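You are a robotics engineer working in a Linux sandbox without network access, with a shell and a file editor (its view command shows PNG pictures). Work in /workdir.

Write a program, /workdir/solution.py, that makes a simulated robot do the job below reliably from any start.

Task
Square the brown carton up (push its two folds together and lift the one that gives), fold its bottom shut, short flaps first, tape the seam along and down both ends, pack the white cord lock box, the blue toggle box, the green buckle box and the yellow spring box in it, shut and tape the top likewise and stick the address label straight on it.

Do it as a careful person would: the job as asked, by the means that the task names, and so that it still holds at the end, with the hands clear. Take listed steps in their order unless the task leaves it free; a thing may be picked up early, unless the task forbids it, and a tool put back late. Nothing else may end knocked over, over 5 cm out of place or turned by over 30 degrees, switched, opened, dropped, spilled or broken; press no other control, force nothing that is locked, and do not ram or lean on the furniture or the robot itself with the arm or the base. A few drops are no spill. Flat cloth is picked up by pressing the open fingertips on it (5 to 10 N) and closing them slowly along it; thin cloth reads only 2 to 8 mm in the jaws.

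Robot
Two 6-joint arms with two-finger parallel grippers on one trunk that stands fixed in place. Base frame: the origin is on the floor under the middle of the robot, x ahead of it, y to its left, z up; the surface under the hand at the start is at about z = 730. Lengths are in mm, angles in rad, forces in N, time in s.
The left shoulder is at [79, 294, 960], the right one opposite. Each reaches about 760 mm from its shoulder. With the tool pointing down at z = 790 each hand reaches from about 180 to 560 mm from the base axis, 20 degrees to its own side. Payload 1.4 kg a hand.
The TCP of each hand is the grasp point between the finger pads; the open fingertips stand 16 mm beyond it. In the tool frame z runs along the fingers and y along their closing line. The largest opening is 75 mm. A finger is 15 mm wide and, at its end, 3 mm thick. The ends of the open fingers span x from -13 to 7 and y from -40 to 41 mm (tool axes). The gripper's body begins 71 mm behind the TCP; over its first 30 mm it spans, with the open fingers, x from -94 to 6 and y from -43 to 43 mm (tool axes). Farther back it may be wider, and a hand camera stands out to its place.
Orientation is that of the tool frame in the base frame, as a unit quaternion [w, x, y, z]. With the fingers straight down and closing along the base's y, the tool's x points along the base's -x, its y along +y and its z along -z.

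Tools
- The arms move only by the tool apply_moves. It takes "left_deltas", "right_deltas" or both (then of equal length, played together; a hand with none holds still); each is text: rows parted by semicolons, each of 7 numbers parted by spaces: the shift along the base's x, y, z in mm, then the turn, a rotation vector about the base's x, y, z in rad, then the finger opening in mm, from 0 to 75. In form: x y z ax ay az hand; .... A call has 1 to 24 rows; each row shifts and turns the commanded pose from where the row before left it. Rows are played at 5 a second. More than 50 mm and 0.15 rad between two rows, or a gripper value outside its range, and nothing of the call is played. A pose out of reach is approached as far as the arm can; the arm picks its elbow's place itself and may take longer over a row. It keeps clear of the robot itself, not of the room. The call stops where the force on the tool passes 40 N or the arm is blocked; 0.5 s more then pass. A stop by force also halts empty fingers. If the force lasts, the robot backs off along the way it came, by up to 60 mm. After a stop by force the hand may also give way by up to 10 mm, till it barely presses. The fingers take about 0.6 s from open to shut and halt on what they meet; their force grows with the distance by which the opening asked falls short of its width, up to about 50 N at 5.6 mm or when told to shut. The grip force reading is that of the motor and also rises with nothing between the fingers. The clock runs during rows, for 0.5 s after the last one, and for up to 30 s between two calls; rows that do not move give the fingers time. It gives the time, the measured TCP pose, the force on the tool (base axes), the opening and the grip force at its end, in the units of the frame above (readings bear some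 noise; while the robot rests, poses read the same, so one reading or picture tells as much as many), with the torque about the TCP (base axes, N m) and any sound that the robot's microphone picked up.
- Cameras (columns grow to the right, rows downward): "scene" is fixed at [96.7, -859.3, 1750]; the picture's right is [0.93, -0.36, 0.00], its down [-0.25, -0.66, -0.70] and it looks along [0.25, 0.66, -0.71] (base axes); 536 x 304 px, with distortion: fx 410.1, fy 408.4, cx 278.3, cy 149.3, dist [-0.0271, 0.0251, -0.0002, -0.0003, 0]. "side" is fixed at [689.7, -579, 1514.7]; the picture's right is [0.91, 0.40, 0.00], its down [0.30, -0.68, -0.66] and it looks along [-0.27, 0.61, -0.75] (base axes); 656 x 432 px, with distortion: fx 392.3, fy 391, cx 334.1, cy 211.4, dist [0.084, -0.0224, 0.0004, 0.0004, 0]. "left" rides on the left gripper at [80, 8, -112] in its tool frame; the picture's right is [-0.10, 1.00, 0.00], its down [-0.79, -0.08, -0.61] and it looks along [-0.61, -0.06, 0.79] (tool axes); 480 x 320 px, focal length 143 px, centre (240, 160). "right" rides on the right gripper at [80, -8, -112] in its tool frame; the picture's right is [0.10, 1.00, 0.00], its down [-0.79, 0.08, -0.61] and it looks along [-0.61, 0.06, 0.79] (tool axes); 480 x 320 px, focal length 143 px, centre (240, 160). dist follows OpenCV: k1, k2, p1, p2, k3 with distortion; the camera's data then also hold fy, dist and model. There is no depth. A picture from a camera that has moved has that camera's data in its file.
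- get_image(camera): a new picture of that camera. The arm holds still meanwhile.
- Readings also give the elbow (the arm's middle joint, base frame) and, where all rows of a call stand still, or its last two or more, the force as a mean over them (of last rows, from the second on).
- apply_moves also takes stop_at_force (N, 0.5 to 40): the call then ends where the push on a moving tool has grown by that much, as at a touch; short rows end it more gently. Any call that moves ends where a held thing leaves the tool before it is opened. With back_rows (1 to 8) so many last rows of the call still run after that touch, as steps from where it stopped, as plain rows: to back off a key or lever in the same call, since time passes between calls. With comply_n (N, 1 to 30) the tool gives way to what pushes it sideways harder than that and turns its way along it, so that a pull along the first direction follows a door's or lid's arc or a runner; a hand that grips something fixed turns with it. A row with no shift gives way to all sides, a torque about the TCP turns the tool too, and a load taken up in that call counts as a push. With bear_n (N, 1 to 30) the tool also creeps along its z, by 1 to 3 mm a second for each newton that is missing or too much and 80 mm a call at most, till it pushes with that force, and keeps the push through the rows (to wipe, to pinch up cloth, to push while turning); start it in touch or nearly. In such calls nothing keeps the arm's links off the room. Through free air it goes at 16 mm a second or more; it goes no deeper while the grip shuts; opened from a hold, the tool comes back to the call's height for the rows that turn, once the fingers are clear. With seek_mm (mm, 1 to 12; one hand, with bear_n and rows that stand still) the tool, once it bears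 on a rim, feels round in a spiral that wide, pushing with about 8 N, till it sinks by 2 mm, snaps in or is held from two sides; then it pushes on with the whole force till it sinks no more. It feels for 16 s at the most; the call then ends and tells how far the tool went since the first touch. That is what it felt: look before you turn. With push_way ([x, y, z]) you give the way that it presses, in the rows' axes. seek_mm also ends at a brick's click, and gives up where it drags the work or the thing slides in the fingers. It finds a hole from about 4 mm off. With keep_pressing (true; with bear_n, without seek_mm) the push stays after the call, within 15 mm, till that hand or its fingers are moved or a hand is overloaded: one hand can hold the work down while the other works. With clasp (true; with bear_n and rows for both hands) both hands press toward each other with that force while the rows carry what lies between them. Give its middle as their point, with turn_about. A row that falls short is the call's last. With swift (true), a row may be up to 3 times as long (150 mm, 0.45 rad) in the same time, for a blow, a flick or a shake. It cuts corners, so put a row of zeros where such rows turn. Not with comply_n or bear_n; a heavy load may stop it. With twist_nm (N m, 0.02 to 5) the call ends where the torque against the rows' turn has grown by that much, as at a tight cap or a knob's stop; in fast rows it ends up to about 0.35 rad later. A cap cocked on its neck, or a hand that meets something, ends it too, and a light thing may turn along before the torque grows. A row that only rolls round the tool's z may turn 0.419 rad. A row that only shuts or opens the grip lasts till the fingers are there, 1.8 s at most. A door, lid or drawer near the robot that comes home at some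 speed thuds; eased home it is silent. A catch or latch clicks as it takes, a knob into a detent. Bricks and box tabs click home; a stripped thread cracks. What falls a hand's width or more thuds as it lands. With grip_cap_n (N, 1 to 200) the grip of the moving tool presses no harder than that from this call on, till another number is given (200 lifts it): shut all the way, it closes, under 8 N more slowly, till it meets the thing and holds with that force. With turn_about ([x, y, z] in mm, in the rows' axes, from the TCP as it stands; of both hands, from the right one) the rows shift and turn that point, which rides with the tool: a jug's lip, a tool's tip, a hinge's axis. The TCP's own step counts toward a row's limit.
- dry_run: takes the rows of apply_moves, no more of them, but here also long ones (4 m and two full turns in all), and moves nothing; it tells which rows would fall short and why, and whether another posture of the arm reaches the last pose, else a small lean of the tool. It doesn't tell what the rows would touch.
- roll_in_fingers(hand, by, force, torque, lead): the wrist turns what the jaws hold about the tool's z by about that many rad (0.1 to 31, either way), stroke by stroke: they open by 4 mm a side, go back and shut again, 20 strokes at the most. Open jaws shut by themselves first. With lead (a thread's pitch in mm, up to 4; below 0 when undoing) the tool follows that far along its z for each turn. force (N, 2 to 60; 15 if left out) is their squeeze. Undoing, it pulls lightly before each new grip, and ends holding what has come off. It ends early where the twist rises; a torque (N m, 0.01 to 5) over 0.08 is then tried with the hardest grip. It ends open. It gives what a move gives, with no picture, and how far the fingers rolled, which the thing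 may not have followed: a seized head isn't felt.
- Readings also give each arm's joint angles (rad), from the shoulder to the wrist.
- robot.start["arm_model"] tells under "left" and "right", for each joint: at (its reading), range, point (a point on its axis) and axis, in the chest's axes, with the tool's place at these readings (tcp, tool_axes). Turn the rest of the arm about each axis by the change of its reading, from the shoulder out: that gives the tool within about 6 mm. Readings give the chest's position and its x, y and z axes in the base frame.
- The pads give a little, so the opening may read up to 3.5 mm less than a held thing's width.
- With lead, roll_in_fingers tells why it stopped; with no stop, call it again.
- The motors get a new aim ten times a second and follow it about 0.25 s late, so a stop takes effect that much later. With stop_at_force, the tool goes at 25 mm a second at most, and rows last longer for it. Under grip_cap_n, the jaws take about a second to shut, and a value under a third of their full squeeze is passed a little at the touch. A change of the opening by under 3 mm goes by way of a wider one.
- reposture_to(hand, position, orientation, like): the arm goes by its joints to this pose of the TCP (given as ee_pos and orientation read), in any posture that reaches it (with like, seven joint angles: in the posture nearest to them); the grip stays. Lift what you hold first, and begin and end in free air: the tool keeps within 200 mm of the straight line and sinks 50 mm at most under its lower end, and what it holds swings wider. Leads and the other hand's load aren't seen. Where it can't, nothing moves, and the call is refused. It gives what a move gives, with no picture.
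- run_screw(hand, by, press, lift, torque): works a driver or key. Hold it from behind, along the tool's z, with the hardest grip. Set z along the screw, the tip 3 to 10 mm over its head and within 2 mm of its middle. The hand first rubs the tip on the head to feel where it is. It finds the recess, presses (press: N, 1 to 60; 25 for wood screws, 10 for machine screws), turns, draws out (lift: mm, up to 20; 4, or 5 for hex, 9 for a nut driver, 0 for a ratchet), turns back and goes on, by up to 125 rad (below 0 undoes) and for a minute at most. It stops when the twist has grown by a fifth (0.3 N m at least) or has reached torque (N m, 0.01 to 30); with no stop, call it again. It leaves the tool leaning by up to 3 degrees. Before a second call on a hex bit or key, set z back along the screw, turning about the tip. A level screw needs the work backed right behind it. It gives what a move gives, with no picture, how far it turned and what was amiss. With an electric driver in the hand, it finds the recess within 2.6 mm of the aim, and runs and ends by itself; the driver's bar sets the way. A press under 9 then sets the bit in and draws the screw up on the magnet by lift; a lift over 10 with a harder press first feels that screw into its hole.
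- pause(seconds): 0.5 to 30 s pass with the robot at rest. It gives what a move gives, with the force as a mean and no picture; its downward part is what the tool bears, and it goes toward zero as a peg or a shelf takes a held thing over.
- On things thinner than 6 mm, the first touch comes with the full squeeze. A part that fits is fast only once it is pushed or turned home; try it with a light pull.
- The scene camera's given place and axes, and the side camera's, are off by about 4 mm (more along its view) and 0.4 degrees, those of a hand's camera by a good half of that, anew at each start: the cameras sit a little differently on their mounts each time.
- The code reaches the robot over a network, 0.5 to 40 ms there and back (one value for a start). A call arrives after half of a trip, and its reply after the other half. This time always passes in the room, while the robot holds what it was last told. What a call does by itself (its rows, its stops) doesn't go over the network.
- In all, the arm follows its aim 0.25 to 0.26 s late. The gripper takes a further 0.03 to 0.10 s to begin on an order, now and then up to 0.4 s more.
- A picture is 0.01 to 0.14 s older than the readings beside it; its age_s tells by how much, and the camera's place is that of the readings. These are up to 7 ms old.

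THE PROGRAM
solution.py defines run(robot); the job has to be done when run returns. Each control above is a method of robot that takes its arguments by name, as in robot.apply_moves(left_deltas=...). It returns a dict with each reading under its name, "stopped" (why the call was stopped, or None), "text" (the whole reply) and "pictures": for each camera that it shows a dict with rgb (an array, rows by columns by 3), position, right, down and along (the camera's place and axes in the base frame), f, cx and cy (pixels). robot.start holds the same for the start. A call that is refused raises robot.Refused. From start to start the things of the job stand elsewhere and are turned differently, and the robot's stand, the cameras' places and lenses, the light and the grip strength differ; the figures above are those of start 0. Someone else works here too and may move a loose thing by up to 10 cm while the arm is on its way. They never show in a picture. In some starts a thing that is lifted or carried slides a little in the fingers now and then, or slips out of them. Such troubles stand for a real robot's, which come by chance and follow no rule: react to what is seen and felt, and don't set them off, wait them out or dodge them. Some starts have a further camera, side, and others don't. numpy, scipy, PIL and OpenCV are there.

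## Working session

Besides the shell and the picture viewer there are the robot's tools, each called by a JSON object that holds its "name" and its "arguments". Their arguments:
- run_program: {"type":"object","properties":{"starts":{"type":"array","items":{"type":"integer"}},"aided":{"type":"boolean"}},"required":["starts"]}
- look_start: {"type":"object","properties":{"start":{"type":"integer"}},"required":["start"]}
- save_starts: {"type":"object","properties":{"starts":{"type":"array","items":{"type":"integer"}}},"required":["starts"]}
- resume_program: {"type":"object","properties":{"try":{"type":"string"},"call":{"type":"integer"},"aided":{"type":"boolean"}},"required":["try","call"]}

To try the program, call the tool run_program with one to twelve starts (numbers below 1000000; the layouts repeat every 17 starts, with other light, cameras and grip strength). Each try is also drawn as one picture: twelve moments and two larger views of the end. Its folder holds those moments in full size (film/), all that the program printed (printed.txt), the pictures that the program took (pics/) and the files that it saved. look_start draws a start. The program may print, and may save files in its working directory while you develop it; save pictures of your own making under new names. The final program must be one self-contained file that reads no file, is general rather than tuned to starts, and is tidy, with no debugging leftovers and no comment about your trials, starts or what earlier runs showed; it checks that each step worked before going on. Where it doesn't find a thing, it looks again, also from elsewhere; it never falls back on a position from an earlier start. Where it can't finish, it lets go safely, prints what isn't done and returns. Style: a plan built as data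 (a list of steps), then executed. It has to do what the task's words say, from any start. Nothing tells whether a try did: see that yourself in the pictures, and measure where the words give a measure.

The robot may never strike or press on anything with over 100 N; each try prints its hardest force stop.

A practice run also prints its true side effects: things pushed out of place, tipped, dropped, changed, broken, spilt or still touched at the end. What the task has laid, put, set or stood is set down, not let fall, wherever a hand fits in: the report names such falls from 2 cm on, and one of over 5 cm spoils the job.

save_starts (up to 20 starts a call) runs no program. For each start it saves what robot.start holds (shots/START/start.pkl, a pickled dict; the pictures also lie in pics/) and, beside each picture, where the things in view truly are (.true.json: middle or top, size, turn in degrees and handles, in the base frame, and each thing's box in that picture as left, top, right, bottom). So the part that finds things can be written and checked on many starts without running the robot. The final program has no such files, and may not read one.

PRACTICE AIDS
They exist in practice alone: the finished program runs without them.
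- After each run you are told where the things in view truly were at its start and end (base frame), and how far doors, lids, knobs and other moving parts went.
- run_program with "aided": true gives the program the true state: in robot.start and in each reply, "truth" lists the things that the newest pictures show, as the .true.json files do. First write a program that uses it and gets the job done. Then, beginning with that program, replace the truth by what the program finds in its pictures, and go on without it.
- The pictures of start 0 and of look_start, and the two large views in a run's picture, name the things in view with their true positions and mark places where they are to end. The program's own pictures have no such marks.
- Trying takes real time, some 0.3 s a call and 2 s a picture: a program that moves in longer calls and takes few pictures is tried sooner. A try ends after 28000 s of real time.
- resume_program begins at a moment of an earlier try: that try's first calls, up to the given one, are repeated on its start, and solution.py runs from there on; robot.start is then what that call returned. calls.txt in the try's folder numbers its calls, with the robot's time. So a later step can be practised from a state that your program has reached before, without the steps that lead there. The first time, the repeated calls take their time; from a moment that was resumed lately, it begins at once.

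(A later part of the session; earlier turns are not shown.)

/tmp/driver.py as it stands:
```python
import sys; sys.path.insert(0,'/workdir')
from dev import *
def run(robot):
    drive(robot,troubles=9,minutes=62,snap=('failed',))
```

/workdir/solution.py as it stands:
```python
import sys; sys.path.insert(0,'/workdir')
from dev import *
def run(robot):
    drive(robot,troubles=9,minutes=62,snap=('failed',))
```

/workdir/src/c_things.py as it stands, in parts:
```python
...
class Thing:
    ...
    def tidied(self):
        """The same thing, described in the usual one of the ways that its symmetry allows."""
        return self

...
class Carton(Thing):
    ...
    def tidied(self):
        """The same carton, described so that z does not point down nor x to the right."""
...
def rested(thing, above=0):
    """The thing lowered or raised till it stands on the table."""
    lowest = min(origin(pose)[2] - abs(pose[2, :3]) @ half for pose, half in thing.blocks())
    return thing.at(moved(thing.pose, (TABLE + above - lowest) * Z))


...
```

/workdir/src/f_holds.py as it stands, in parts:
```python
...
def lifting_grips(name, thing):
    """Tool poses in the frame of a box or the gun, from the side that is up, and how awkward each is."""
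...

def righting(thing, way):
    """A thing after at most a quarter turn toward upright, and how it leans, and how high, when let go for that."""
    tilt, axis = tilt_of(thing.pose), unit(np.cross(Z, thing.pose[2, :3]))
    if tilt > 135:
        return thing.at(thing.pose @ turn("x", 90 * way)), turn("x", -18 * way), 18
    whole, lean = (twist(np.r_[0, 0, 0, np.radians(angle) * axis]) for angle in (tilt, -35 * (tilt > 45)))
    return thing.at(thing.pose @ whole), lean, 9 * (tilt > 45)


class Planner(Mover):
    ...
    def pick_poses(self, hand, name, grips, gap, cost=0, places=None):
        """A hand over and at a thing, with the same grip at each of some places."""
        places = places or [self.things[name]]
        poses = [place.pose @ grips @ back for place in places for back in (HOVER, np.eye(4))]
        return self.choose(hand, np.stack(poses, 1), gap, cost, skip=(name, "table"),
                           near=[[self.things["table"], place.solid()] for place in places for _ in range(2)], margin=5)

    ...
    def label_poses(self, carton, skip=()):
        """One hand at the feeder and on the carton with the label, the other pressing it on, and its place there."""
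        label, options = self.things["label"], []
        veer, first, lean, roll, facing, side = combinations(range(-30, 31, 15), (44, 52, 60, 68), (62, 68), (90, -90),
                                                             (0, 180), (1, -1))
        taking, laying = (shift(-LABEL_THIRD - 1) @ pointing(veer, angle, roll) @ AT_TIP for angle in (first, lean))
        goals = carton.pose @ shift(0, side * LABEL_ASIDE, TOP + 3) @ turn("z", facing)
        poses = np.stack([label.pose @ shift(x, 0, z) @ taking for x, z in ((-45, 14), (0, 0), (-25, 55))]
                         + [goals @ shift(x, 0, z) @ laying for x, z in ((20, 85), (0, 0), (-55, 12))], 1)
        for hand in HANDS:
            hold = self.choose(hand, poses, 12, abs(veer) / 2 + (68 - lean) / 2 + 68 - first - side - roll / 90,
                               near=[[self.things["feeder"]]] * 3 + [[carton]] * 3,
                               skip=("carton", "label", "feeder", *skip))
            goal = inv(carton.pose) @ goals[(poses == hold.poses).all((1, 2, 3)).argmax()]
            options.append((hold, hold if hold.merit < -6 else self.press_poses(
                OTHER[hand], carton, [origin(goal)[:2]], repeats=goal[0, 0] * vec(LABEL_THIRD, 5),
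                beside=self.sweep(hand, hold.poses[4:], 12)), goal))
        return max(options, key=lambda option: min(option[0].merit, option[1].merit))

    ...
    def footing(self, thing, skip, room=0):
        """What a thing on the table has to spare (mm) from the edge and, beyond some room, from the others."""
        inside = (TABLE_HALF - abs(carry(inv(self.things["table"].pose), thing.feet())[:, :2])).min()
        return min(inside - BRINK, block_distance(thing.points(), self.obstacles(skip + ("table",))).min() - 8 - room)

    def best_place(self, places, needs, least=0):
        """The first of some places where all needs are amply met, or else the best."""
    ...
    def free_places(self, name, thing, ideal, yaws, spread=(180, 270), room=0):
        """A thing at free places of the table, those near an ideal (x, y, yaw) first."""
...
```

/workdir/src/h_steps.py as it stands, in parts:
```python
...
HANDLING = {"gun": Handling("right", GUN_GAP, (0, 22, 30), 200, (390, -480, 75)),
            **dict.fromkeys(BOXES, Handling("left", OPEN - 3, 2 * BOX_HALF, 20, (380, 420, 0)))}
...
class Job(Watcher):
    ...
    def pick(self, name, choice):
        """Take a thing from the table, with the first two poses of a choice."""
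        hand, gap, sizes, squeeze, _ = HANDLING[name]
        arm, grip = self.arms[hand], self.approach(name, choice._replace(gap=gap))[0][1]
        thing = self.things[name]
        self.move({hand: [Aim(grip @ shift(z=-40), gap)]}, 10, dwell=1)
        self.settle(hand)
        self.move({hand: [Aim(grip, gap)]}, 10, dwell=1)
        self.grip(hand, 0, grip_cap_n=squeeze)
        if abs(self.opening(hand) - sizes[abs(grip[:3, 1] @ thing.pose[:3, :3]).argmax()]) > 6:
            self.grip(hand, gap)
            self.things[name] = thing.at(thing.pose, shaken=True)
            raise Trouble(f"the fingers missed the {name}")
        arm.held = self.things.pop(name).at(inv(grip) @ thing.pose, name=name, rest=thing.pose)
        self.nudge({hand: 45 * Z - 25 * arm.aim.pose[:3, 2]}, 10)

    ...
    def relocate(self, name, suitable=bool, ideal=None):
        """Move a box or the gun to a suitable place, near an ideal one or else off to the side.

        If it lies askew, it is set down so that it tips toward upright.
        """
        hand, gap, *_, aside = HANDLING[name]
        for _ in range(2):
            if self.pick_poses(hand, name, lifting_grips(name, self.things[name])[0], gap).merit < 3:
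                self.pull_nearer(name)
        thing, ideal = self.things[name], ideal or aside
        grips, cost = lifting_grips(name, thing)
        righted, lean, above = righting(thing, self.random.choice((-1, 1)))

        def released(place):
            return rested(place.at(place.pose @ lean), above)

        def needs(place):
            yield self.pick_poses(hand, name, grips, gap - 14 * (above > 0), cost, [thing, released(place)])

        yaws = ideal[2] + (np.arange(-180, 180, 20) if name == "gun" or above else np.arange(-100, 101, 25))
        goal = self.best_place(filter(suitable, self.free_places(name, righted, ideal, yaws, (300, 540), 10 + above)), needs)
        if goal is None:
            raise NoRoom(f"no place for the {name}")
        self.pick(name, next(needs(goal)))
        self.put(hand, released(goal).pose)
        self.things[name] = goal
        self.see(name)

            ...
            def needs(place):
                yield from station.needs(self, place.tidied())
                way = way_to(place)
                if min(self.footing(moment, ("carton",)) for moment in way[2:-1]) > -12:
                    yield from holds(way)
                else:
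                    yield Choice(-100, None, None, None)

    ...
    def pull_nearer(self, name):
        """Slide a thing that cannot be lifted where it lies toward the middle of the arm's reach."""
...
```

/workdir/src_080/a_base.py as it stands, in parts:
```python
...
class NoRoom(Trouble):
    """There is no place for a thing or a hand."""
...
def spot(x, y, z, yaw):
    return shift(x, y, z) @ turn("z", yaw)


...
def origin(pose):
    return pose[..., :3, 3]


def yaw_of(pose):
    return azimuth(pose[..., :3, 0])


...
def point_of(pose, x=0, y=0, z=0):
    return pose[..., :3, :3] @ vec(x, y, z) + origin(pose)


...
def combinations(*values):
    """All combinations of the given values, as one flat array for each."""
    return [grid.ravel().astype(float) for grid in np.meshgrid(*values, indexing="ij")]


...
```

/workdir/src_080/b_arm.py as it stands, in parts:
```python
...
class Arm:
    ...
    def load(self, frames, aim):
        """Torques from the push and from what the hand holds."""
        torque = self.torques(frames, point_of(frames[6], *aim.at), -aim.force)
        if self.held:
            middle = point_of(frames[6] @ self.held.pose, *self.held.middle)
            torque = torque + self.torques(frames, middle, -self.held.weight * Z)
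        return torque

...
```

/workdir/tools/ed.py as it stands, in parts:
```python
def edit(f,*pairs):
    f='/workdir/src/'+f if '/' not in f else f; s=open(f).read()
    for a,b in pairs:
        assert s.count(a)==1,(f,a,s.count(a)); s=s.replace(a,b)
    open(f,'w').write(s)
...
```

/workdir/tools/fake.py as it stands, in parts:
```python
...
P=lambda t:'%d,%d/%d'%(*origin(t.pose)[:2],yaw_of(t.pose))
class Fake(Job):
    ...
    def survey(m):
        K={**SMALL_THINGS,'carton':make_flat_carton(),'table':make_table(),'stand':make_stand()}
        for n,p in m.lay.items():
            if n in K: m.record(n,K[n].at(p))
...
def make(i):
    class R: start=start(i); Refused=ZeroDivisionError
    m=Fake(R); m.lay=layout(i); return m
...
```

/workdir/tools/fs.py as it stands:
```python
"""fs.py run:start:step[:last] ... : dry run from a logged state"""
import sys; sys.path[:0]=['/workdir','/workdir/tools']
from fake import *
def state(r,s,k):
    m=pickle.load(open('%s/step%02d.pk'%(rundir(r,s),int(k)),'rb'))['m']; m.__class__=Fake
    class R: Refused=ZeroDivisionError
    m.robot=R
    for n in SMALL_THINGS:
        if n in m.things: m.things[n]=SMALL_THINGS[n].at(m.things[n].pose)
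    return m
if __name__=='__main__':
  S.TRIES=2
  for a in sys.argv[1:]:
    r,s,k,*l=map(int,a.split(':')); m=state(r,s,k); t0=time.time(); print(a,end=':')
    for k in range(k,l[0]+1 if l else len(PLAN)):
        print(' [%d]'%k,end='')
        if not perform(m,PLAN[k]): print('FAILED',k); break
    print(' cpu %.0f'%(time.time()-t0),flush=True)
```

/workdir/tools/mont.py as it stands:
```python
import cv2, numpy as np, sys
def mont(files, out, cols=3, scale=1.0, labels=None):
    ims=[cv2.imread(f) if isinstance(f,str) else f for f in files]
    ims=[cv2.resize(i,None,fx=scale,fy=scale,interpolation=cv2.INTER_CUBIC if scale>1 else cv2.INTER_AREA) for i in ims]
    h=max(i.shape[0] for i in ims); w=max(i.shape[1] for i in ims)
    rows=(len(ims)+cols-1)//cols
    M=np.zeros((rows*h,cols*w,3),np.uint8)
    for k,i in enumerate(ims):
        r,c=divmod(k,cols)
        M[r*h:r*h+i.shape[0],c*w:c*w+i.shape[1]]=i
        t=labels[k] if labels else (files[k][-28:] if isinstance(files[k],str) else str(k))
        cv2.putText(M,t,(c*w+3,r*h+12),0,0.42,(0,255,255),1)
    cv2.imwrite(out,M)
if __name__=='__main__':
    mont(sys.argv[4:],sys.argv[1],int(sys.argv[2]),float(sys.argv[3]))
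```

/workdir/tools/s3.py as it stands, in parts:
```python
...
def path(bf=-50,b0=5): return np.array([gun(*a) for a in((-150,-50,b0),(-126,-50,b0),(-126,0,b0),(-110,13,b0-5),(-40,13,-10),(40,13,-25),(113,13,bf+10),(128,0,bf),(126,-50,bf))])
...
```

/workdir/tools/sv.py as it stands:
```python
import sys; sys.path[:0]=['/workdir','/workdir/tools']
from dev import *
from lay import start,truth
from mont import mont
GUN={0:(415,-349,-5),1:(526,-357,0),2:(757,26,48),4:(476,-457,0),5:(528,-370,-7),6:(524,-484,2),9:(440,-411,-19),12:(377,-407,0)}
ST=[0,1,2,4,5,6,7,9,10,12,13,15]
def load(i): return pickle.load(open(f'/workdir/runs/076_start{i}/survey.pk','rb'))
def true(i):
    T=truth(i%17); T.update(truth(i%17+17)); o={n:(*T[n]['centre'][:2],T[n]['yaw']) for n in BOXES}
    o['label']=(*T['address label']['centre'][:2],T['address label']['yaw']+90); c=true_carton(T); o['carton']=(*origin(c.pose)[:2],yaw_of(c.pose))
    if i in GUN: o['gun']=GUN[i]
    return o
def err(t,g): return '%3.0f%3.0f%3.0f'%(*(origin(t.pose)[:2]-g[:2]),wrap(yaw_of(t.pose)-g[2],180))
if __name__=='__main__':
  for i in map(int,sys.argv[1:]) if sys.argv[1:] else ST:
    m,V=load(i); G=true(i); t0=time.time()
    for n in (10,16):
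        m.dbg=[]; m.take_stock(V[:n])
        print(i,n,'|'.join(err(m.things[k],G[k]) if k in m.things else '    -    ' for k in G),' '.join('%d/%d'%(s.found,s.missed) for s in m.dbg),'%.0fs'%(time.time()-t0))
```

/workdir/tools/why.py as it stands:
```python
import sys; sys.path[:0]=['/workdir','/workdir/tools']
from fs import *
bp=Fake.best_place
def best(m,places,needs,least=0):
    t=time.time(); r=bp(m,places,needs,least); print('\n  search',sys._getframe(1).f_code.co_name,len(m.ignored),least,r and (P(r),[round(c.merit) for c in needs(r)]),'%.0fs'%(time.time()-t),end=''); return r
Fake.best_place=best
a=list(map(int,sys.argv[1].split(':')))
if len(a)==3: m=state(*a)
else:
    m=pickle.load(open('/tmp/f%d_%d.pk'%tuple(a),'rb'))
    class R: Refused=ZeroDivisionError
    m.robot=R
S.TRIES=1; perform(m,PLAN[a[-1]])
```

```bash
cd /workdir && cat tools/map.py; cat /tmp/dry1.txt; sed -n '1,/^class Carton/p' src/c_things.py; sed -n '/^class Box/,$p' src/c_things.py
```

```text
"""top view of planner states: map.py layout[_step] ..."""
import sys; sys.path[:0]=['/workdir','/workdir/tools']
from fake import *
from mont import mont
COL={'white':(255,255,255),'blue':(60,90,255),'green':(0,200,0),'yellow':(240,220,0),'gun':(255,0,0),'carton':(200,140,60),'label':(255,255,255),'feeder':(90,90,90),'stand':(200,200,200),'table':(120,150,170)}
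def chart(things,s=float(os.environ.get("S",.25))):
    W,H=1500,1000; im=np.full((int(H*s),int(W*s),3),30,np.uint8)
    px=lambda p:np.c_[(W/2-p[:,1])*s,(H/2-(p[:,0]-420))*s].astype(np.int32)
    for n,t in sorted(things.items(),key=lambda x:x[0]!='table'):
        if n=='room': continue
        for pose,half in t.blocks()+(ROBOT_BODY[:1] if n=='feeder' else []):
            c=carry(pose,np.transpose(combinations(*[(-1,1)]*3))*half)
            cv2.polylines(im,[cv2.convexHull(px(c))],True,COL.get(n.split()[0],(255,0,255)),1)
    for h in HANDS:
        for r in(2,500): cv2.circle(im,tuple(map(int,px(origin(ARM_BASE[h])[None])[0])),max(2,int(r*s)),(0,90,0),1)
    return im
if __name__=='__main__':
    ims=[]
    for a in sys.argv[1:]:
        if '_' in a: m=pickle.load(open('/tmp/f%s.pk'%a,'rb'))
        else: m=make(int(a)); m.survey()
        ims.append(chart(m.things))
    mont(ims,'/workdir/v/m.png',min(len(ims),int(1.01/float(os.environ.get('S',.25)))),1.0,sys.argv[1:])


# ---------------------------------------------------------------------------
# The things of the job, as the program knows them
# ---------------------------------------------------------------------------

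TABLE = 730
TABLE_HALF, TABLE_EDGE = (355, 528), 25
ROBOT_BODY = [block((-80, -425, 820), (182, 425, 893)), block((-68, -33, 893), (-2, 33, 1700)),
              block((-25, -75, 0), (125, 75, 820))]

CARD, CARTON_WEIGHT = 3.5, 1
HALF_LENGTH, HALF_WIDTH = 110, 75           # inside the carton
LONG_HINGE, SHORT_HINGE = 45.5, 42          # creases, from the carton's middle
FLAP = 76
END, TOP = HALF_LENGTH + CARD, LONG_HINGE + CARD / 2
SHORT_SIDES, LONG_SIDES = (0, 2), (1, 3)    # side k of the carton faces 90 k degrees
NEAR, FAR = LONG_SIDES
FOLDED = 42                                 # a flap that rests beyond this has been creased

FACES = np.concatenate([turn("x", vec(0, 90, -90, 180)), turn("y", vec(90, -90))])    # turns that bring each up
BOX_HALF, BOX_WEIGHT = vec(47.5, 25, 18), 0.8
BOXES = ("white cord lock box", "blue toggle box", "green buckle box", "yellow spring box")

ROLLER, ROLLER_RADIUS = vec(141, -51, 0), 12.5
ROLL, ROLL_RADIUS = vec(36, 8, 0), 54
HANDLE_END = vec(-128, -18, -9)
LABEL_HALF, LABEL_THIRD, FEEDER_HEIGHT = vec(57, 38, 0.3), 38, 75

# Colours as logarithms of red / green, blue / green and of the brightness against the table's.
PALETTE = {"table": (-0.18, 0.14, -0.1), "card": (0.18, -0.3, -0.2), "tape": (0.34, -0.62, -0.15),
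           "red": (0.85, -0.1, -0.7), "yellow": (0.08, -0.62, 0.2), "green": (-0.32, -0.24, 0),
           "blue": (-0.34, 0.27, 0), "white": (0, -0.02, 0.5), "grey": (0.01, -0.04, -0.1),
           "dark": (-0.04, 0.04, -0.65), "floor": (0.35, -0.04, -0.4)}
CARTON_COLOURS = ("card", "tape")
NOT_TABLE = tuple(colour for colour in PALETTE if colour not in ("table", "blue"))


class Thing:
    """A rigid thing, described in its own frame.

    shape: cuboids to keep clear of. core: cuboids that are surely solid. balls: its bulk when carried.
    patches: (colours, cuboids) whose outlines show in a picture. marks: (colours, points) by which it
    is searched for. falls: the ways in which it may come to lie once it is shaken, as by a fall.
    """

    def __init__(self, pose, shape, balls=(), weight=0, middle=(0, 0, 0), patches=(), marks=(), core=(), falls=()):
        self.pose, self.shape, self.core, self.patches, self.own_marks = pose, shape, core, patches, marks
        self.balls, self.weight, self.middle = np.array(balls, float), weight, vec(*middle)
        self.falls, self.shaken = falls, False

    def looks(self):
        return [(colours, [(self.pose @ pose, half) for pose, half in blocks])
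                for colours, blocks in self.patches]

    def marks(self):
        """Those that show from above."""
        eye, core = origin(self.pose) + 900 * Z, self.solid().blocks()
        for colours, points in self.own_marks:
            rays = carry(self.pose, points) - eye
            yield colours, eye + rays[free_length(eye, unit(rays), core) > norm(rays, axis=1) - 6]

    def solid(self):
        return Thing(self.pose, self.core)

    def spread(self):
        """How far each of the values of varied may go."""
        return vec(40, 40, 0, 0, 0, 0.3) + self.shaken * vec(0, 0, 6, 0.12, 0.12, 0)

    def varied(self, values):
        middle = origin(self.pose)
        return self.at(moved(twist(values) @ moved(self.pose, -middle), middle))

    def variants(self):
        """Other states in which the thing may be found."""
        return []

    def attitudes(self):
        """Other ways in which the thing may be found lying."""
        return [self.at(spot(*origin(self.pose)[:2], TABLE, 0) @ fall) for fall in self.falls if self.shaken]

    def settled(self):
        """The thing as it would lie at rest on the table."""
        fall = max(self.falls or [moved(self.pose, -TABLE * Z)], key=lambda fall: fall[2, :3] @ self.pose[2, :3])
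        pose = turn("z", yaw_of(self.pose @ inv(fall))) @ fall
        return self.at(moved(pose, np.r_[origin(self.pose - pose)[:2], TABLE]), shaken=False)

    def askew(self):
        return tilt_of(self.pose) > 4

    def tidied(self):
        """The same thing, described in the usual one of the ways that its symmetry allows."""
        return self

    def blocks(self):
        return [(self.pose @ pose, half) for pose, half in self.shape]

    def points(self, spacing=30):
        """Points spread through the thing."""
        grids = [combinations(*(np.linspace(-h, h, int(2 * h / spacing) + 2) for h in half))
                 for _, half in self.blocks()]
        return np.vstack([carry(pose, np.transpose(grid)) for (pose, _), grid in zip(self.blocks(), grids)])

    def feet(self):
        """The points that have to be over the table."""
        points = self.points()
        return points[points[:, 2] < points[:, 2].min() + 15]

    def at(self, pose, **changes):
        """A copy that stands elsewhere."""
        twin = copy.copy(self)
        vars(twin).update(changes, pose=pose)
        return twin


class Carton(Thing):
class Box(Thing):
    def attitudes(self):
        """After a fall it is known by its outline alone: either broad face may be up."""
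        return [box.at(box.pose, patches=self.patches[:1]) for box in super().attitudes()]


def make_flat_carton():
    return rested(Carton(turn("x", 90), 0).opened(2))


def make_box(colour):
    shape, sticker = [block(-BOX_HALF, BOX_HALF)], [block((-39, -18, 17.5), (39, 18, 18))]
    patches = [((colour, "white", "grey"), shape)]
    marks = [((colour,), ring(43, 21, 18)), ((colour, "white"), ring(28, 10, 18))]
    if colour == "white":
        marks.append((("table",), ring(70, 48, 18)))
    else:
        patches.append((("white",), sticker))
        marks.append(((colour,), np.transpose(combinations((-47, 47), (-16, 0, 16), (0, 18)))))
    balls = [[x, y, 0, 19] for x in (-32, -11, 11, 32) for y in (-9, 9)]
    falls = [shift(z=abs(way[2, :3]) @ BOX_HALF) @ way for way in FACES[[0, 1, 4]]]
    return rested(Box(np.eye(4), shape, balls, BOX_WEIGHT, (0, 0, 0), patches, marks, padded(shape, -2), falls))


def make_gun():
    """x runs from the handle to the head, z is up when it lies on the table."""
    handle = block((-154, -28, -15), (-26, -9, 15))
    shape = [block((-155, -29, -17), (-20, -5, 17)), block((-20, -48, -29), (92, 64, 29)),
             block((80, -65, -29), (155, -15, 29))]
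    balls = ([[x, -17, 0, 19] for x in (-140, -115, -90, -65, -40)]
             + [[*(ROLL + 28 * heading(a)), 33] for a in range(0, 360, 60)]
             + [[x, y, z, 16] for x, y in ((100, -35), (122, -36), (140, -50)) for z in (-14, 14)])
    red = ("red", "floor")
    tape = (disc(ROLL, ROLL_RADIUS, -24, 24) + disc(ROLLER, ROLLER_RADIUS, -24, 24)[::2]
            + [block((0, -0.5, -24), (100, 0.5, 24), spot(84, 32.7, 0, -62.8))])
    patches = [(red, [handle]), (CARTON_COLOURS, tape)] + [(red, disc(ROLL, 38.2, z, z + 1)) for z in (23, -24)]
    core = disc(ROLL, ROLL_RADIUS - 3, -22, 22, 45) + [
        block((-40, -36, -30), (60, 24, -28)), block((0, -40, -30), (110, 0, -28), spot(58, 24, 0, -37))]
    falls = [shift(z=z) @ turn("y", pitch) @ turn("x", roll)
             for z, pitch, roll in ((29, 0, 0), (46, -7, 90), (49, -22, -90), (58, 0, -90), (27, -4, 180))]
    circle = np.array([heading(a) for a in range(0, 360, 30)])
    marks = [(red, ring(50, 0, 4) + vec(-93, -18, 0)), (("white", "grey", "dark"), ring(35, 20, -30) + vec(10, -6, 0))]
    marks += [(colours, ROLL + radius * circle + z * Z)
              for colours, radius in ((red, 25), (CARTON_COLOURS, 46)) for z in (18, -18)]
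    return rested(Thing(np.eye(4), shape, balls, 4.5, (22, 0, 0), patches, marks, core, falls))


def make_label():
    """The label as it lies on the feeder, from which it sticks out toward -x."""
    shape = [block(-LABEL_HALF, LABEL_HALF)]
    balls = [[x, y, 0, 8] for x in (-50, -25, 0, 25, 50) for y in (-32, 0, 32)]
    rim = ring(72, 49, 0, 7)
    return Thing(shift(z=TABLE + FEEDER_HEIGHT), shape, balls, patches=[(("white",), shape)],
                 marks=[(("white",), ring(50, 31, 0)), (("dark",), rim[rim[:, 0] > -10])])


def make_laid_label(pose, rise=0):
    """The label on the carton. The third by which it is held rises at some angle."""
    shape = [block(LABEL_HALF * vec(-1 / 3, -1, -1), LABEL_HALF),
             block(LABEL_HALF * vec(-2 / 3, -1, -1), LABEL_HALF * vec(0, 1, 1), shift(-LABEL_THIRD / 2) @ turn("y", rise))]
    return Thing(pose, [], patches=[(("white", "grey"), shape)], marks=[(("white", "grey"), ring(50, 31, 0))])


def make_feeder(label_pose):
    return Thing(label_pose, [block((-32, -58, -FEEDER_HEIGHT), (84, 58, -1))])


def make_stand():
    """The instruction card; the frame is on the table under the middle of its lower edge."""
    card = [block((0, -210, 0), (2, 210, 304), turn("y", 30))]
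    face, around = carry(turn("y", 30), np.transpose(combinations((0,), range(-195, 196, 65), (20, 70, 150)))), \
        ring(30, 235, 0, 7)
    return Thing(shift(z=TABLE), [block((0, -212, 0), (195, 212, 6)), block((-4, -212, 0), (20, 212, 312), turn("y", 30))],
                 patches=[(("white", "grey"), card)],
                 marks=[(("white", "grey", "card", "tape"), face), (("table",), around[around[:, 0] < 30])])


def make_table():
    """The frame is in the middle of the top, x pointing to its far edge."""
    x, y = TABLE_HALF
    return Thing(shift(z=TABLE), [block((-x, -y, -40), (x, y, 0))],
                 patches=[(("table", "blue"), [block((-x, -y, -TABLE_EDGE), (x, y, 0))])],
                 marks=[(("table",), ring(x - 35, y - 35, 0, 12)), (NOT_TABLE, ring(x + 35, y + 35, 0, 12))])


def make_room(table_pose):
    """The walls behind and left of the table, and the sideboard on its right."""
    x, y = TABLE_HALF
    return Thing(table_pose, [block((-1000, y + 20, -700), (x, y + 300, 900)),
                              block((x, -y, -700), (x + 300, y, 900)),
                              block((200 - x, -y - 400, -700), (x, -y - 30, 320))])
```

```bash
cd /workdir && export OMP_NUM_THREADS=1; S=0.5 python tools/map.py 15 2 0 4; cat /tmp/dry1.txt; python - <<'E'
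import sys; sys.path[:0]=['/workdir','/workdir/tools']
from fake import *
for i in (15,2):
    m=make(i); m.survey(); print(i,{n[:6]:P(t) for n,t in m.things.items()})
E
```

```text
15 {'carton': '275,-203/44', 'table': '385,-282/-45', 'room': '385,-282/-45', 'stand': '556,-234/-39', 'white ': '454,38/8', 'blue t': '535,189/43', 'green ': '574,-12/-39', 'yellow': '645,68/87', 'gun': '150,-560/-45', 'label': '303,-485/-58', 'feeder': '303,-485/-58'}
2 {'carton': '379,237/143', 'table': '560,385/44', 'room': '560,385/44', 'stand': '496,604/46', 'white ': '168,462/48', 'blue t': '65,511/39', 'green ': '407,482/51', 'yellow': '273,649/17', 'gun': '755,26/47', 'label': '707,202/39', 'feeder': '707,202/39'}
```

View /workdir/v/m.png

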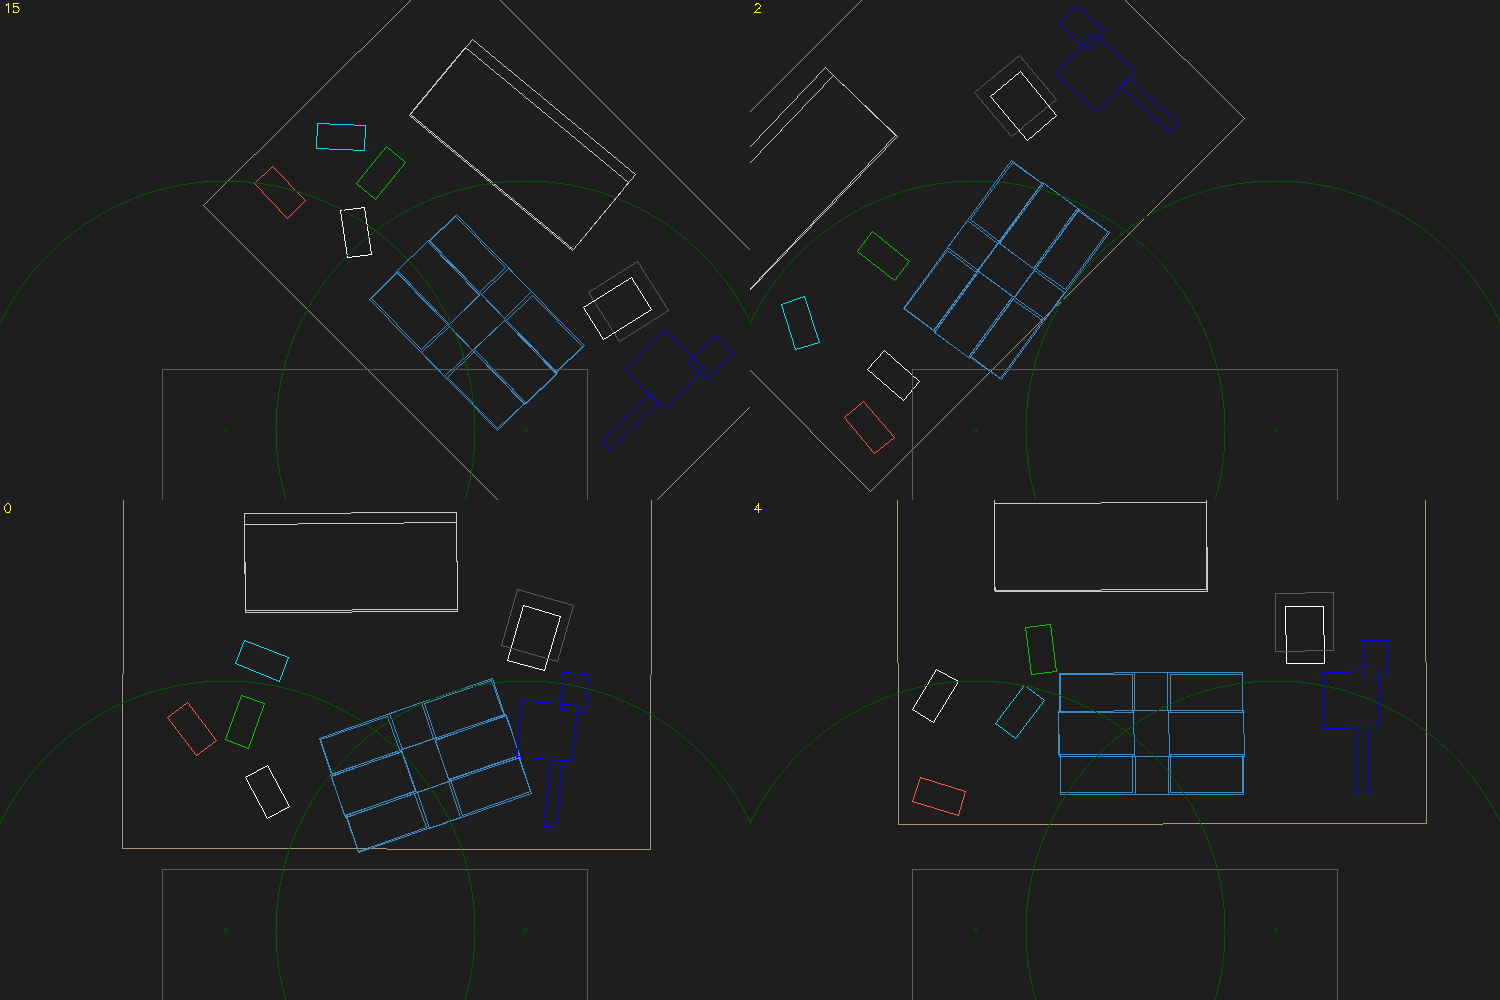

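```bash
cd /workdir && export OMP_NUM_THREADS=1; sleep 20; cat /tmp/dry1.txt; (timeout 5 python tools/fake.py 15 >/dev/null); (timeout 5 python tools/fake.py 2 > /dev/null); timeout 250 python tools/why.py 15:1 & timeout 250 python tools/why.py 2:1 > /tmp/w2.txt; wait; cat /tmp/w2.txt
```

```text
LAYOUT 0: [0] whi>380,420/0 gre>320,330/-24 drag-car>390,-44/90 >370,35/100 [5] gun>390,-389/55 >430,-59/123 >460,0/45 >440,-45/-44 [10] >425,-19/89 >425,-20/90 >405,60/100 [15] yel>410,374/0 [20] >430,-59/124 >490,0/40 >470,-45/-52 >430,60/79 [25] gun>421,-348/-5 cpu 35 sim 1059
LAYOUT 4: [0] drag-car>420,-135/90 >400,35/100 [5] gun>390,-390/75 >430,-59/124 >460,0/45 >439,-44/-44 [10] >425,-19/89 >425,-20/90 >375,60/100 [15] gre>410,285/50 [20] >430,-59/124 >489,0/40 >469,-44/-52 >430,60/79 [25] gun>484,-459/0 cpu 32 sim 1028

  search search 0 9.0 None 4s
  search search 4 9.0 ('390,-45/90', [29, 30, 28, 19, 29, 30]) 1s
  search relocate 0 0 None 1s
  search search 5 9.0 ('390,-45/90', [29, 30, 28, 19, 29, 30]) 0s
  search relocate 0 0 None 1s
  search search 0 0 None 4s
  search search 4 0 ('390,-45/90', [29, 30, 28, 19, 29, 30]) 1s
  search relocate 0 0 None 1s
  search search 5 0 ('390,-45/90', [29, 30, 28, 19, 29, 30]) 1s
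  search relocate 0 0 None 1s
  search search 0 0 ('330,-180/67', [28, 30]) 1s drag-car>330,-180/67
  search search 0 9.0 None 4s
  search search 4 9.0 ('390,-45/90', [29, 30, 28, 19, 30, 30]) 0s
  search relocate 0 0 None 1s
  search search 5 9.0 ('390,-45/90', [29, 30, 28, 19, 30, 30]) 0s
  search relocate 0 0 None 1s
  search search 0 0 None 4s
  search search 4 0 ('390,-45/90', [29, 30, 28, 19, 30, 30]) 0s
  search relocate 0 0 None 1s
  search search 5 0 ('390,-45/90', [29, 30, 28, 19, 30, 30]) 0s
  search relocate 0 0 None 1s
  search search 0 0 ('330,-180/78', [30, 30]) 1s drag-car>330,-180/78
  search search 0 9.0 None 4s
  search search 4 9.0 ('389,-45/90', [29, 30, 28, 19, 30, 30]) 0s
  search relocate 0 0 None 1s
  search search 5 9.0 ('389,-45/90', [29, 30, 28, 19, 30, 30]) 0s
  search relocate 0 0 None 1s
  search search 0 0 None 4s
  search search 4 0 ('389,-45/90', [29, 30, 28, 19, 30, 30]) 0s
  search relocate 0 0 None 1s
  search search 5 0 ('389,-45/90', [29, 30, 28, 19, 30, 30]) 0s
  search relocate 0 0 None 1s
  search search 0 0 ('329,-179/72', [30, 30]) 1s drag-car>330,-180/72
  search search 0 9.0 None 4s
  search search 4 9.0 ('389,-45/90', [29, 30, 28, 19, 30, 30]) 0s
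  search relocate 0 0 None 1s
  search search 5 9.0 ('389,-45/90', [29, 30, 28, 19, 30, 30]) 0s
  search relocate 0 0 None 1s
  search search 0 0 None 4s
  search search 4 0 ('389,-45/90', [29, 30, 28, 19, 30, 30]) 0s
  search relocate 0 0 None 1s
  search search 5 0 ('389,-45/90', [29, 30, 28, 19, 30, 30]) 0s
  search relocate 0 0 None 1s
  search search 0 0 ('329,-180/69', [30, 30]) 1sopen the flat carton: the carton does not get to its place

  search search 0 9.0 None 2s
  search search 4 9.0 None 2s
  search search 5 9.0 None 2s
  search search 0 0 None 2s
  search search 4 0 None 2s
  search search 5 0 None 2s
  search search 0 0 ('480,89/128', [30, 30]) 0s drag-car>480,90/128
  search search 0 9.0 None 2s
  search search 4 9.0 None 2s
  search search 5 9.0 None 2s
  search search 0 0 None 2s
  search search 4 0 None 2s
  search search 5 0 None 2s
  search search 0 0 ('450,134/121', [30, 28]) 0s drag-car>450,134/121
  search search 0 9.0 None 2s
  search search 4 9.0 None 2s
  search search 5 9.0 None 2s
  search search 0 0 None 2s
  search search 4 0 None 2s
  search search 5 0 None 2s
  search search 0 0 ('450,135/117', [30, 30]) 0s
  search search 0 9.0 None 2s
  search search 4 9.0 None 2s
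  search search 5 9.0 None 2s
  search search 0 0 None 2s
  search search 4 0 None 2s
  search search 5 0 None 2s
  search search 0 0 ('450,135/117', [30, 30]) 0sopen the flat carton: the carton does not get to its place
```

```bash
cd /workdir && export OMP_NUM_THREADS=1; cat tools/ed.py; python - <<'E'
import sys; sys.path.insert(0,'tools')
from ed import *
edit('h_steps.py',
('''        hand, gap, sizes, squeeze, _ = HANDLING[name]
        arm, grip''','''        hand, (_, gap, sizes, squeeze, _) = choice.hand, HANDLING[name]
        arm, grip'''),
('''        hand, gap, *_, aside = HANDLING[name]
        for _ in range(2):
            if self.pick_poses(hand, name, lifting_grips(name, self.things[name])[0], gap).merit < 3:
                self.pull_nearer(name)
''','''        own, gap, *_, aside = HANDLING[name]

        def can_lift(hand):
            return self.pick_poses(hand, name, lifting_grips(name, self.things[name])[0], gap).merit >= 3

        for _ in range(2):
            if not can_lift(own):
                with contextlib.suppress(NoRoom):
                    self.pull_nearer(name)
'''),
('''        goal = self.best_place(filter(suitable, self.free_places(name, righted, ideal, yaws, (300, 540), 10 + above)), needs)
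        if goal is None:
            raise NoRoom(f"no place for the {name}")
''','''        for hand in [own] + [OTHER[own]] * can_lift(OTHER[own]):
            middle = ideal if hand == own else (ideal[0], -ideal[1], ideal[2])
            places = self.free_places(name, righted, middle, yaws, (420, 540), 10 + above)
            goal = self.best_place((place for place in places if within_reach(hand, place) and suitable(place)), needs)
            if goal:
                break
        else:
            raise NoRoom(f"no place for the {name}")
'''))
edit('f_holds.py',
('''def righting(thing, way):''','''def within_reach(hand, thing):
    return norm(origin(thing.pose - ARM_BASE[hand])[:2]) < 680


def righting(thing, way):'''),
('''combinations(range(-30, 31, 15), (44, 52, 60, 68), (62, 68), (90, -90),''','''combinations(range(-60, 61, 15), (44, 52, 60, 68), (62, 68), (90, -90),'''))
E
timeout 400 python -u tools/fake.py 15 | cut -c1-1500
```

```text
def edit(f,*pairs):
    f='/workdir/src/'+f if '/' not in f else f; s=open(f).read()
    for a,b in pairs:
        assert s.count(a)==1,(f,a,s.count(a)); s=s.replace(a,b)
    open(f,'w').write(s)
def between(f,a,b,new):
    f='/workdir/src/'+f if '/' not in f else f; s=open(f).read(); i=s.index(a); j=s.index(b,i) if b else len(s); open(f,'w').write(s[:i]+new+s[j:])
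LAYOUT 15: [0]open the flat carton: can't multiply sequence by non-int of type 'numpy.bool'
open the flat carton: can't multiply sequence by non-int of type 'numpy.bool'
FAILED 1
 cpu 9 sim 19
```

```bash
cd /workdir && export OMP_NUM_THREADS=1; python - <<'E'
import sys; sys.path.insert(0,'tools')
from ed import *
edit('h_steps.py',('for hand in [own] + [OTHER[own]] * can_lift(OTHER[own]):','for hand in (own, *filter(can_lift, [OTHER[own]])):'))
E
timeout 400 python -u tools/fake.py 15 | cut -c1-1500
```

```text
LAYOUT 15: [0] whi>470,-555/0 blu>560,195/-24 gre>590,-30/0 drag-car>390,-45/89 >370,35/100 [5] gun>390,-255/75 >400,29/132 >370,0/45 >379,0/-52 [10] >394,24/99 gun>150,-525/75 >395,-20/90 >375,15/100 drag-whi>543,-447/0 (merit -229) drag-whi>543,-447/0 (merit -229) blu>500,240/-25 {13: 11s} drag-whi>543,-447/0 (merit -229) drag-whi>543,-447/0 (merit -229) drag-gre>541,-19/0 drag-gre>549,110/0 drag-yel>638,117/87 drag-yel>611,159/87pack box 2 of 4: no box can be taken
 >345,14/80 drag-whi>520,-480/0 (merit -231) drag-whi>543,-447/0 (merit -230) drag-gre>481,169/0 gre>470,195/-25 {14: 35s} [15] drag-whi>543,-447/0 (merit -229) drag-whi>543,-447/0 (merit -229) yel>500,240/75 {15: 14s} drag-whi>543,-447/0 (merit -229) drag-whi>543,-447/0 (merit -229)pack box 4 of 4: no box can be taken
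 >404,14/110 drag-whi>543,-447/0 (merit -229) drag-whi>498,-513/0 (merit -231) whi>290,-195/100 {16: 37s} [20] >430,-60/116tape the top from one end: no free way for the right arm
 >430,30/132 {21: 11s} >459,-90/52 >470,0/-59 {22: 26s} >460,60/90 [25] gun>120,-560/-25 cpu 182 sim 1491
```

```bash
cd /workdir && export OMP_NUM_THREADS=1; cat > tools/feas.py <<'E'
"""best places of each station in a layout: feas.py layout"""
import sys; sys.path[:0]=['/workdir','/workdir/tools']
from fake import *
L=int(sys.argv[1])
m=make(L); m.survey(); m.ignored=LOOSE
def state(k): return pickle.load(open('/tmp/f0_%d.pk'%k,'rb')).things['carton']
jobs=[('SQ',SQUARING,1,range(90,151,10)),('FOLD',FOLDING,4,range(90,166,15)),('TAPE',TAPING,8,range(108,165,8)),('HALF',HALF_TURNED,9,range(30,91,15)),
 ('TUMB',TUMBLING,11,range(80,141,10)),('FILL',FILLING,13,range(90,151,10)),('LAB',LABELLING,24,range(60,151,15))]
for name,st,k,yaws in jobs:
    if len(sys.argv)>2 and name not in sys.argv[2:]: continue
    c=state(k); level=inv(spot(*origin(c.pose)[:2],0,yaw_of(c.pose)))@rested(c).pose; out=[]
    T=m.things['table'].pose
    for yaw in yaws:
        for v in range(-300,1,30):
            for u in range(-355,-150,5):
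                p=c.at(spot(*point_of(T,u,v)[:2],0,yaw)@level)
                if m.footing(p,('carton',))>0: break
            else: continue
            for du in (0,-20):
                p=c.at(spot(*point_of(T,u+du,v)[:2],0,yaw)@level)
                me=[round(x.merit) for x in st.needs(m,p.tidied())]
                out.append((du,min(me),sum(np.clip(me,-30,30)),P(p),me))
    for du in (0,-20):
        print(name,du)
        for o in sorted([o for o in out if o[0]==du],reverse=True)[:5]: print('   ',o[3],o[4])
    sys.stdout.flush()
E
(nice -n 19 python -u tools/feas.py 2 > /tmp/feas2.txt 2>&1 &); sed -i 's/minutes=62/minutes=82/' solution.py; cp solution.py /tmp/driver.py; rm -rf src_083; cp -r src src_083; sleep 15; cat /tmp/feas2.txt; df -h /workdir | tail -1
```

```text
SQ 0
    504,74/119 [2, 30, 30, 1]
    482,95/119 [3, 30, 30, 0]
    433,131/130 [8, -8, -31, 3]
    412,152/130 [7, -29, -36, 3]
    391,173/130 [4, -51, -44, -100]
SQ -20
    468,81/119 [15, 30, 30, 3]
    490,60/119 [13, 30, 30, 3]
    447,102/119 [15, 28, 14, 3]
    511,39/119 [11, 30, 30, 1]
    426,124/119 [14, 16, -7, 3]
/dev/vda        252G  7.6G   74G  10% /
```

{"name": "run_program", "arguments": {"starts": [21,23,27,28,32,33,34,35,39,41,43], "aided": true}}

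```text
start 21: the program ran to its end; ended at 1507 s after 877 calls; force stops 5, the hardest at 42 N; side effects: pk carton left top is still touched; pk carton right top is still touched; picture: runs/083_start21/film.png
truly, at the start (base frame, mm): white cord lock box middle [525.0, 378.0, 748.0], turned 149.0 degrees; brown carton inside top [408.0, 23.0, 808.0], turned -90.0 degrees; blue toggle box middle [325.0, 371.0, 748.0], turned -108.0 degrees; green buckle box middle [616.0, 167.0, 748.0], turned -173.0 degrees; yellow spring box middle [493.0, 209.0, 748.0], turned 143.0 degrees; address label middle [643.0, -357.0, 805.0], turned -90.0 degrees; brown carton back bottom flap middle [364.0, -127.0, 741.0], turned to 0.0 degrees (shut 90.0, open 0.0); brown carton front bottom flap middle [364.0, 23.0, 732.0], turned to 0.0 degrees (shut 90.0, open 0.0); brown carton left bottom flap middle [368.0, 58.0, 738.0], turned to 0.0 degrees (shut 90.0, open 0.0); brown carton back wall middle [448.0, -127.0, 741.0], turned to 178.0 degrees (shut 90.0, open 0.0); brown carton left wall middle [448.0, 58.0, 738.0], turned to 2.0 degrees (shut 90.0, open 0.0); brown carton back top flap middle [532.0, -127.0, 741.0], turned to 0.0 degrees (shut 90.0, open 0.0); brown carton front top flap middle [532.0, 23.0, 732.0], turned to 0.0 degrees (shut 90.0, open 0.0); brown carton left top flap middle [528.0, 58.0, 738.0], turned to 0.0 degrees (shut 90.0, open 0.0)
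truly, at the end (base frame, mm): brown carton middle [326.0, 94.0, 778.0], turned 96.0 degrees; white cord lock box middle [408.0, 42.0, 755.0], turned -173.0 degrees; blue toggle box middle [403.0, 112.0, 752.0], turned -173.0 degrees; green buckle box middle [430.0, 54.0, 791.0], turned -179.0 degrees; yellow spring box middle [424.0, 128.0, 788.0], turned -167.0 degrees; address label middle [643.0, -357.0, 805.0], turned -90.0 degrees; brown carton left top flap middle [414.0, -7.0, 857.0], turned to 2.4 degrees (shut 90.0, open 0.0); brown carton right top flap middle [391.0, 212.0, 857.0], turned to 2.2 degrees (shut 90.0, open 0.0); brown carton left wall middle [414.0, -9.0, 778.0], turned to 89.0 degrees (shut 90.0, open 0.0); brown carton right wall middle [391.0, 214.0, 778.0], turned to 89.0 degrees (shut 90.0, open 0.0); brown carton left bottom flap middle [409.0, 29.0, 736.0], turned to 89.7 degrees (shut 90.0, open 0.0); brown carton front top flap middle [329.0, 94.0, 861.0], turned to 4.6 degrees (shut 90.0, open 0.0); brown carton right bottom flap middle [396.0, 176.0, 738.0], turned to 94.0 degrees (shut 90.0, open 0.0); brown carton front bottom flap middle [364.0, 97.0, 732.0], turned to 89.9 degrees (shut 90.0, open 0.0); brown carton back top flap middle [479.0, 111.0, 861.0], turned to 0.2 degrees (shut 90.0, open 0.0); brown carton back wall middle [479.0, 111.0, 777.0], turned to 91.0 degrees (shut 90.0, open 0.0)
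truly, parts that move: brown carton back bottom flap turns from 90 (shut) to 0 (open) degrees: 0 at the start, 0 to 90.7 on the way, 89.9 at the end; brown carton front bottom flap turns from 90 (shut) to 0 (open) degrees: 0 at the start, 0 to 90.9 on the way, 89.9 at the end; brown carton left bottom flap turns from 90 (shut) to 0 (open) degrees: 0 at the start, 0 to 163.6 on the way, 89.7 at the end; brown carton back wall turns from 90 (shut) to 0 (open) degrees: 178 at the start, 45 to 178 on the way, 91 at the end; brown carton left wall turns from 90 (shut) to 0 (open) degrees: 2 at the start, 2 to 135 on the way, 89 at the end; brown carton back top flap turns from 90 (shut) to 0 (open) degrees: 0 at the start, -2 to 1.5 on the way, 0.2 at the end; brown carton front top flap turns from 90 (shut) to 0 (open) degrees: 0 at the start, -0.3 to 10.4 on the way, 4.6 at the end; brown carton left top flap turns from 90 (shut) to 0 (open) degrees: 0 at the start, 0 to 2.5 on the way, 2.4 at the end
END step 17 troubles #877 sim 1507 real 2704 cpu 257 pics 288

start 23: the program ran to its end; ended at 1565 s after 934 calls; force stops 0; side effects: none; picture: runs/083_start23/film.png
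truly, at the start (base frame, mm): white cord lock box middle [404.0, 257.0, 748.0], turned -112.0 degrees; brown carton inside top [414.0, 37.0, 808.0], turned -116.0 degrees; blue toggle box middle [395.0, 378.0, 748.0], turned -161.0 degrees; green buckle box middle [557.0, 242.0, 748.0], turned 68.0 degrees; yellow spring box middle [675.0, 359.0, 748.0], turned -165.0 degrees; address label middle [622.0, -275.0, 805.0], turned -104.0 degrees; brown carton back bottom flap middle [307.0, -78.0, 741.0], turned to 0.0 degrees (shut 90.0, open 0.0); brown carton right bottom flap middle [295.0, -111.0, 734.0], turned to -0.0 degrees (shut 90.0, open 0.0); brown carton back wall middle [383.0, -115.0, 741.0], turned to 178.0 degrees (shut 90.0, open 0.0); brown carton right wall middle [367.0, -147.0, 734.0], turned to 2.0 degrees (shut 90.0, open 0.0); brown carton front bottom flap middle [374.0, 57.0, 732.0], turned to 0.0 degrees (shut 90.0, open 0.0); brown carton left bottom flap middle [393.0, 86.0, 738.0], turned to 0.0 degrees (shut 90.0, open 0.0); brown carton back top flap middle [458.0, -152.0, 741.0], turned to 0.0 degrees (shut 90.0, open 0.0); brown carton right top flap middle [438.0, -182.0, 734.0], turned to -0.0 degrees (shut 90.0, open 0.0); brown carton left wall middle [465.0, 51.0, 738.0], turned to 2.0 degrees (shut 90.0, open 0.0); brown carton front top flap middle [524.0, -18.0, 732.0], turned to 0.0 degrees (shut 90.0, open 0.0)
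truly, at the end (base frame, mm): brown carton middle [506.0, 45.0, 777.0], turned -102.0 degrees; brown carton inside top [431.0, 60.0, 738.0], turned -102.0 degrees; blue toggle box middle [430.0, 50.0, 751.0], turned -13.0 degrees; green buckle box middle [446.0, 116.0, 791.0], turned 167.0 degrees; yellow spring box middle [442.0, 57.0, 787.0], turned -13.0 degrees; address label middle [399.0, 70.0, 825.0], turned -14.0 degrees; brown carton left top flap middle [447.0, 131.0, 819.0], turned to 90.0 degrees (shut 90.0, open 0.0); brown carton left wall middle [454.0, 169.0, 777.0], turned to 89.0 degrees (shut 90.0, open 0.0); brown carton back top flap middle [393.0, 66.0, 823.0], turned to 90.3 degrees (shut 90.0, open 0.0); brown carton back wall middle [356.0, 74.0, 777.0], turned to 91.0 degrees (shut 90.0, open 0.0); brown carton left bottom flap middle [447.0, 131.0, 735.0], turned to 89.7 degrees (shut 90.0, open 0.0); brown carton right wall middle [408.0, -50.0, 777.0], turned to 89.0 degrees (shut 90.0, open 0.0); brown carton front top flap middle [469.0, 52.0, 823.0], turned to 90.2 degrees (shut 90.0, open 0.0); brown carton back bottom flap middle [393.0, 66.0, 732.0], turned to 90.0 degrees (shut 90.0, open 0.0); brown carton right top flap middle [415.0, -13.0, 813.0], turned to 99.3 degrees (shut 90.0, open 0.0); red tape gun middle [525.0, -484.0, 759.0], turned 1.0 degrees
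truly, parts that move: brown carton back bottom flap turns from 90 (shut) to 0 (open) degrees: 0 at the start, 0 to 90.8 on the way, 90 at the end; brown carton right bottom flap turns from 90 (shut) to 0 (open) degrees: -0 at the start, -0 to 163.7 on the way, 95.1 at the end; brown carton back wall turns from 90 (shut) to 0 (open) degrees: 178 at the start, 45 to 178 on the way, 91 at the end; brown carton right wall turns from 90 (shut) to 0 (open) degrees: 2 at the start, 2 to 135 on the way, 89 at the end; brown carton front bottom flap turns from 90 (shut) to 0 (open) degrees: 0 at the start, 0 to 90.9 on the way, 90 at the end; brown carton left bottom flap turns from 90 (shut) to 0 (open) degrees: 0 at the start, 0 to 163.6 on the way, 89.7 at the end; brown carton back top flap turns from 90 (shut) to 0 (open) degrees: 0 at the start, -0.4 to 90.8 on the way, 90.3 at the end; brown carton right top flap turns from 90 (shut) to 0 (open) degrees: -0 at the start, -0 to 163.9 on the way, 99.3 at the end
END step 28 done #934 sim 1565 real 2808 cpu 112 pics 295

start 27: the program ran to its end; ended at 1877 s after 996 calls; force stops 0; side effects: none; picture: runs/083_start27/film.png
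truly, at the start (base frame, mm): white cord lock box middle [570.0, 158.0, 748.0], turned 14.0 degrees; brown carton inside top [472.0, -46.0, 808.0], turned -96.0 degrees; blue toggle box middle [483.0, 324.0, 748.0], turned -38.0 degrees; green buckle box middle [713.0, 143.0, 748.0], turned 82.0 degrees; yellow spring box middle [691.0, 337.0, 748.0], turned 1.0 degrees; address label middle [680.0, -236.0, 805.0], turned -107.0 degrees; brown carton back bottom flap middle [411.0, -190.0, 741.0], turned to 0.0 degrees (shut 90.0, open 0.0); brown carton right bottom flap middle [411.0, -226.0, 734.0], turned to -0.0 degrees (shut 90.0, open 0.0); brown carton front bottom flap middle [428.0, -41.0, 732.0], turned to 0.0 degrees (shut 90.0, open 0.0); brown carton left bottom flap middle [436.0, -7.0, 738.0], turned to 0.0 degrees (shut 90.0, open 0.0); brown carton back wall middle [495.0, -199.0, 741.0], turned to 178.0 degrees (shut 90.0, open 0.0); brown carton right wall middle [491.0, -235.0, 734.0], turned to 2.0 degrees (shut 90.0, open 0.0); brown carton left wall middle [515.0, -16.0, 738.0], turned to 2.0 degrees (shut 90.0, open 0.0); brown carton back top flap middle [578.0, -209.0, 741.0], turned to 0.0 degrees (shut 90.0, open 0.0); brown carton right top flap middle [570.0, -243.0, 734.0], turned to -0.0 degrees (shut 90.0, open 0.0); brown carton front top flap middle [595.0, -60.0, 732.0], turned to 0.0 degrees (shut 90.0, open 0.0)
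truly, at the end (base frame, mm): brown carton middle [384.0, 121.0, 777.0], turned 78.0 degrees; white cord lock box middle [438.0, 59.0, 755.0], turned -12.0 degrees; brown carton inside top [459.0, 105.0, 738.0], turned 78.0 degrees; blue toggle box middle [460.0, 116.0, 752.0], turned -12.0 degrees; green buckle box middle [691.0, 188.0, 748.0], turned 81.0 degrees; yellow spring box middle [443.0, 46.0, 791.0], turned -14.0 degrees; address label middle [680.0, -236.0, 805.0], turned -107.0 degrees; brown carton right top flap middle [482.0, 218.0, 857.0], turned to -0.0 degrees (shut 90.0, open 0.0); brown carton front top flap middle [384.0, 121.0, 861.0], turned to 0.2 degrees (shut 90.0, open 0.0); red tape gun middle [475.0, -387.0, 759.0], turned 52.0 degrees; brown carton right wall middle [482.0, 218.0, 778.0], turned to 87.4 degrees (shut 90.0, open 0.0); brown carton right bottom flap middle [476.0, 180.0, 740.0], turned to 96.2 degrees (shut 90.0, open 0.0); brown carton left top flap middle [437.0, -1.0, 857.0], turned to 0.0 degrees (shut 90.0, open 0.0); brown carton front bottom flap middle [421.0, 113.0, 732.0], turned to 90.1 degrees (shut 90.0, open 0.0); brown carton back top flap middle [535.0, 96.0, 862.0], turned to 0.1 degrees (shut 90.0, open 0.0); brown carton left wall middle [437.0, -1.0, 778.0], turned to 87.4 degrees (shut 90.0, open 0.0)
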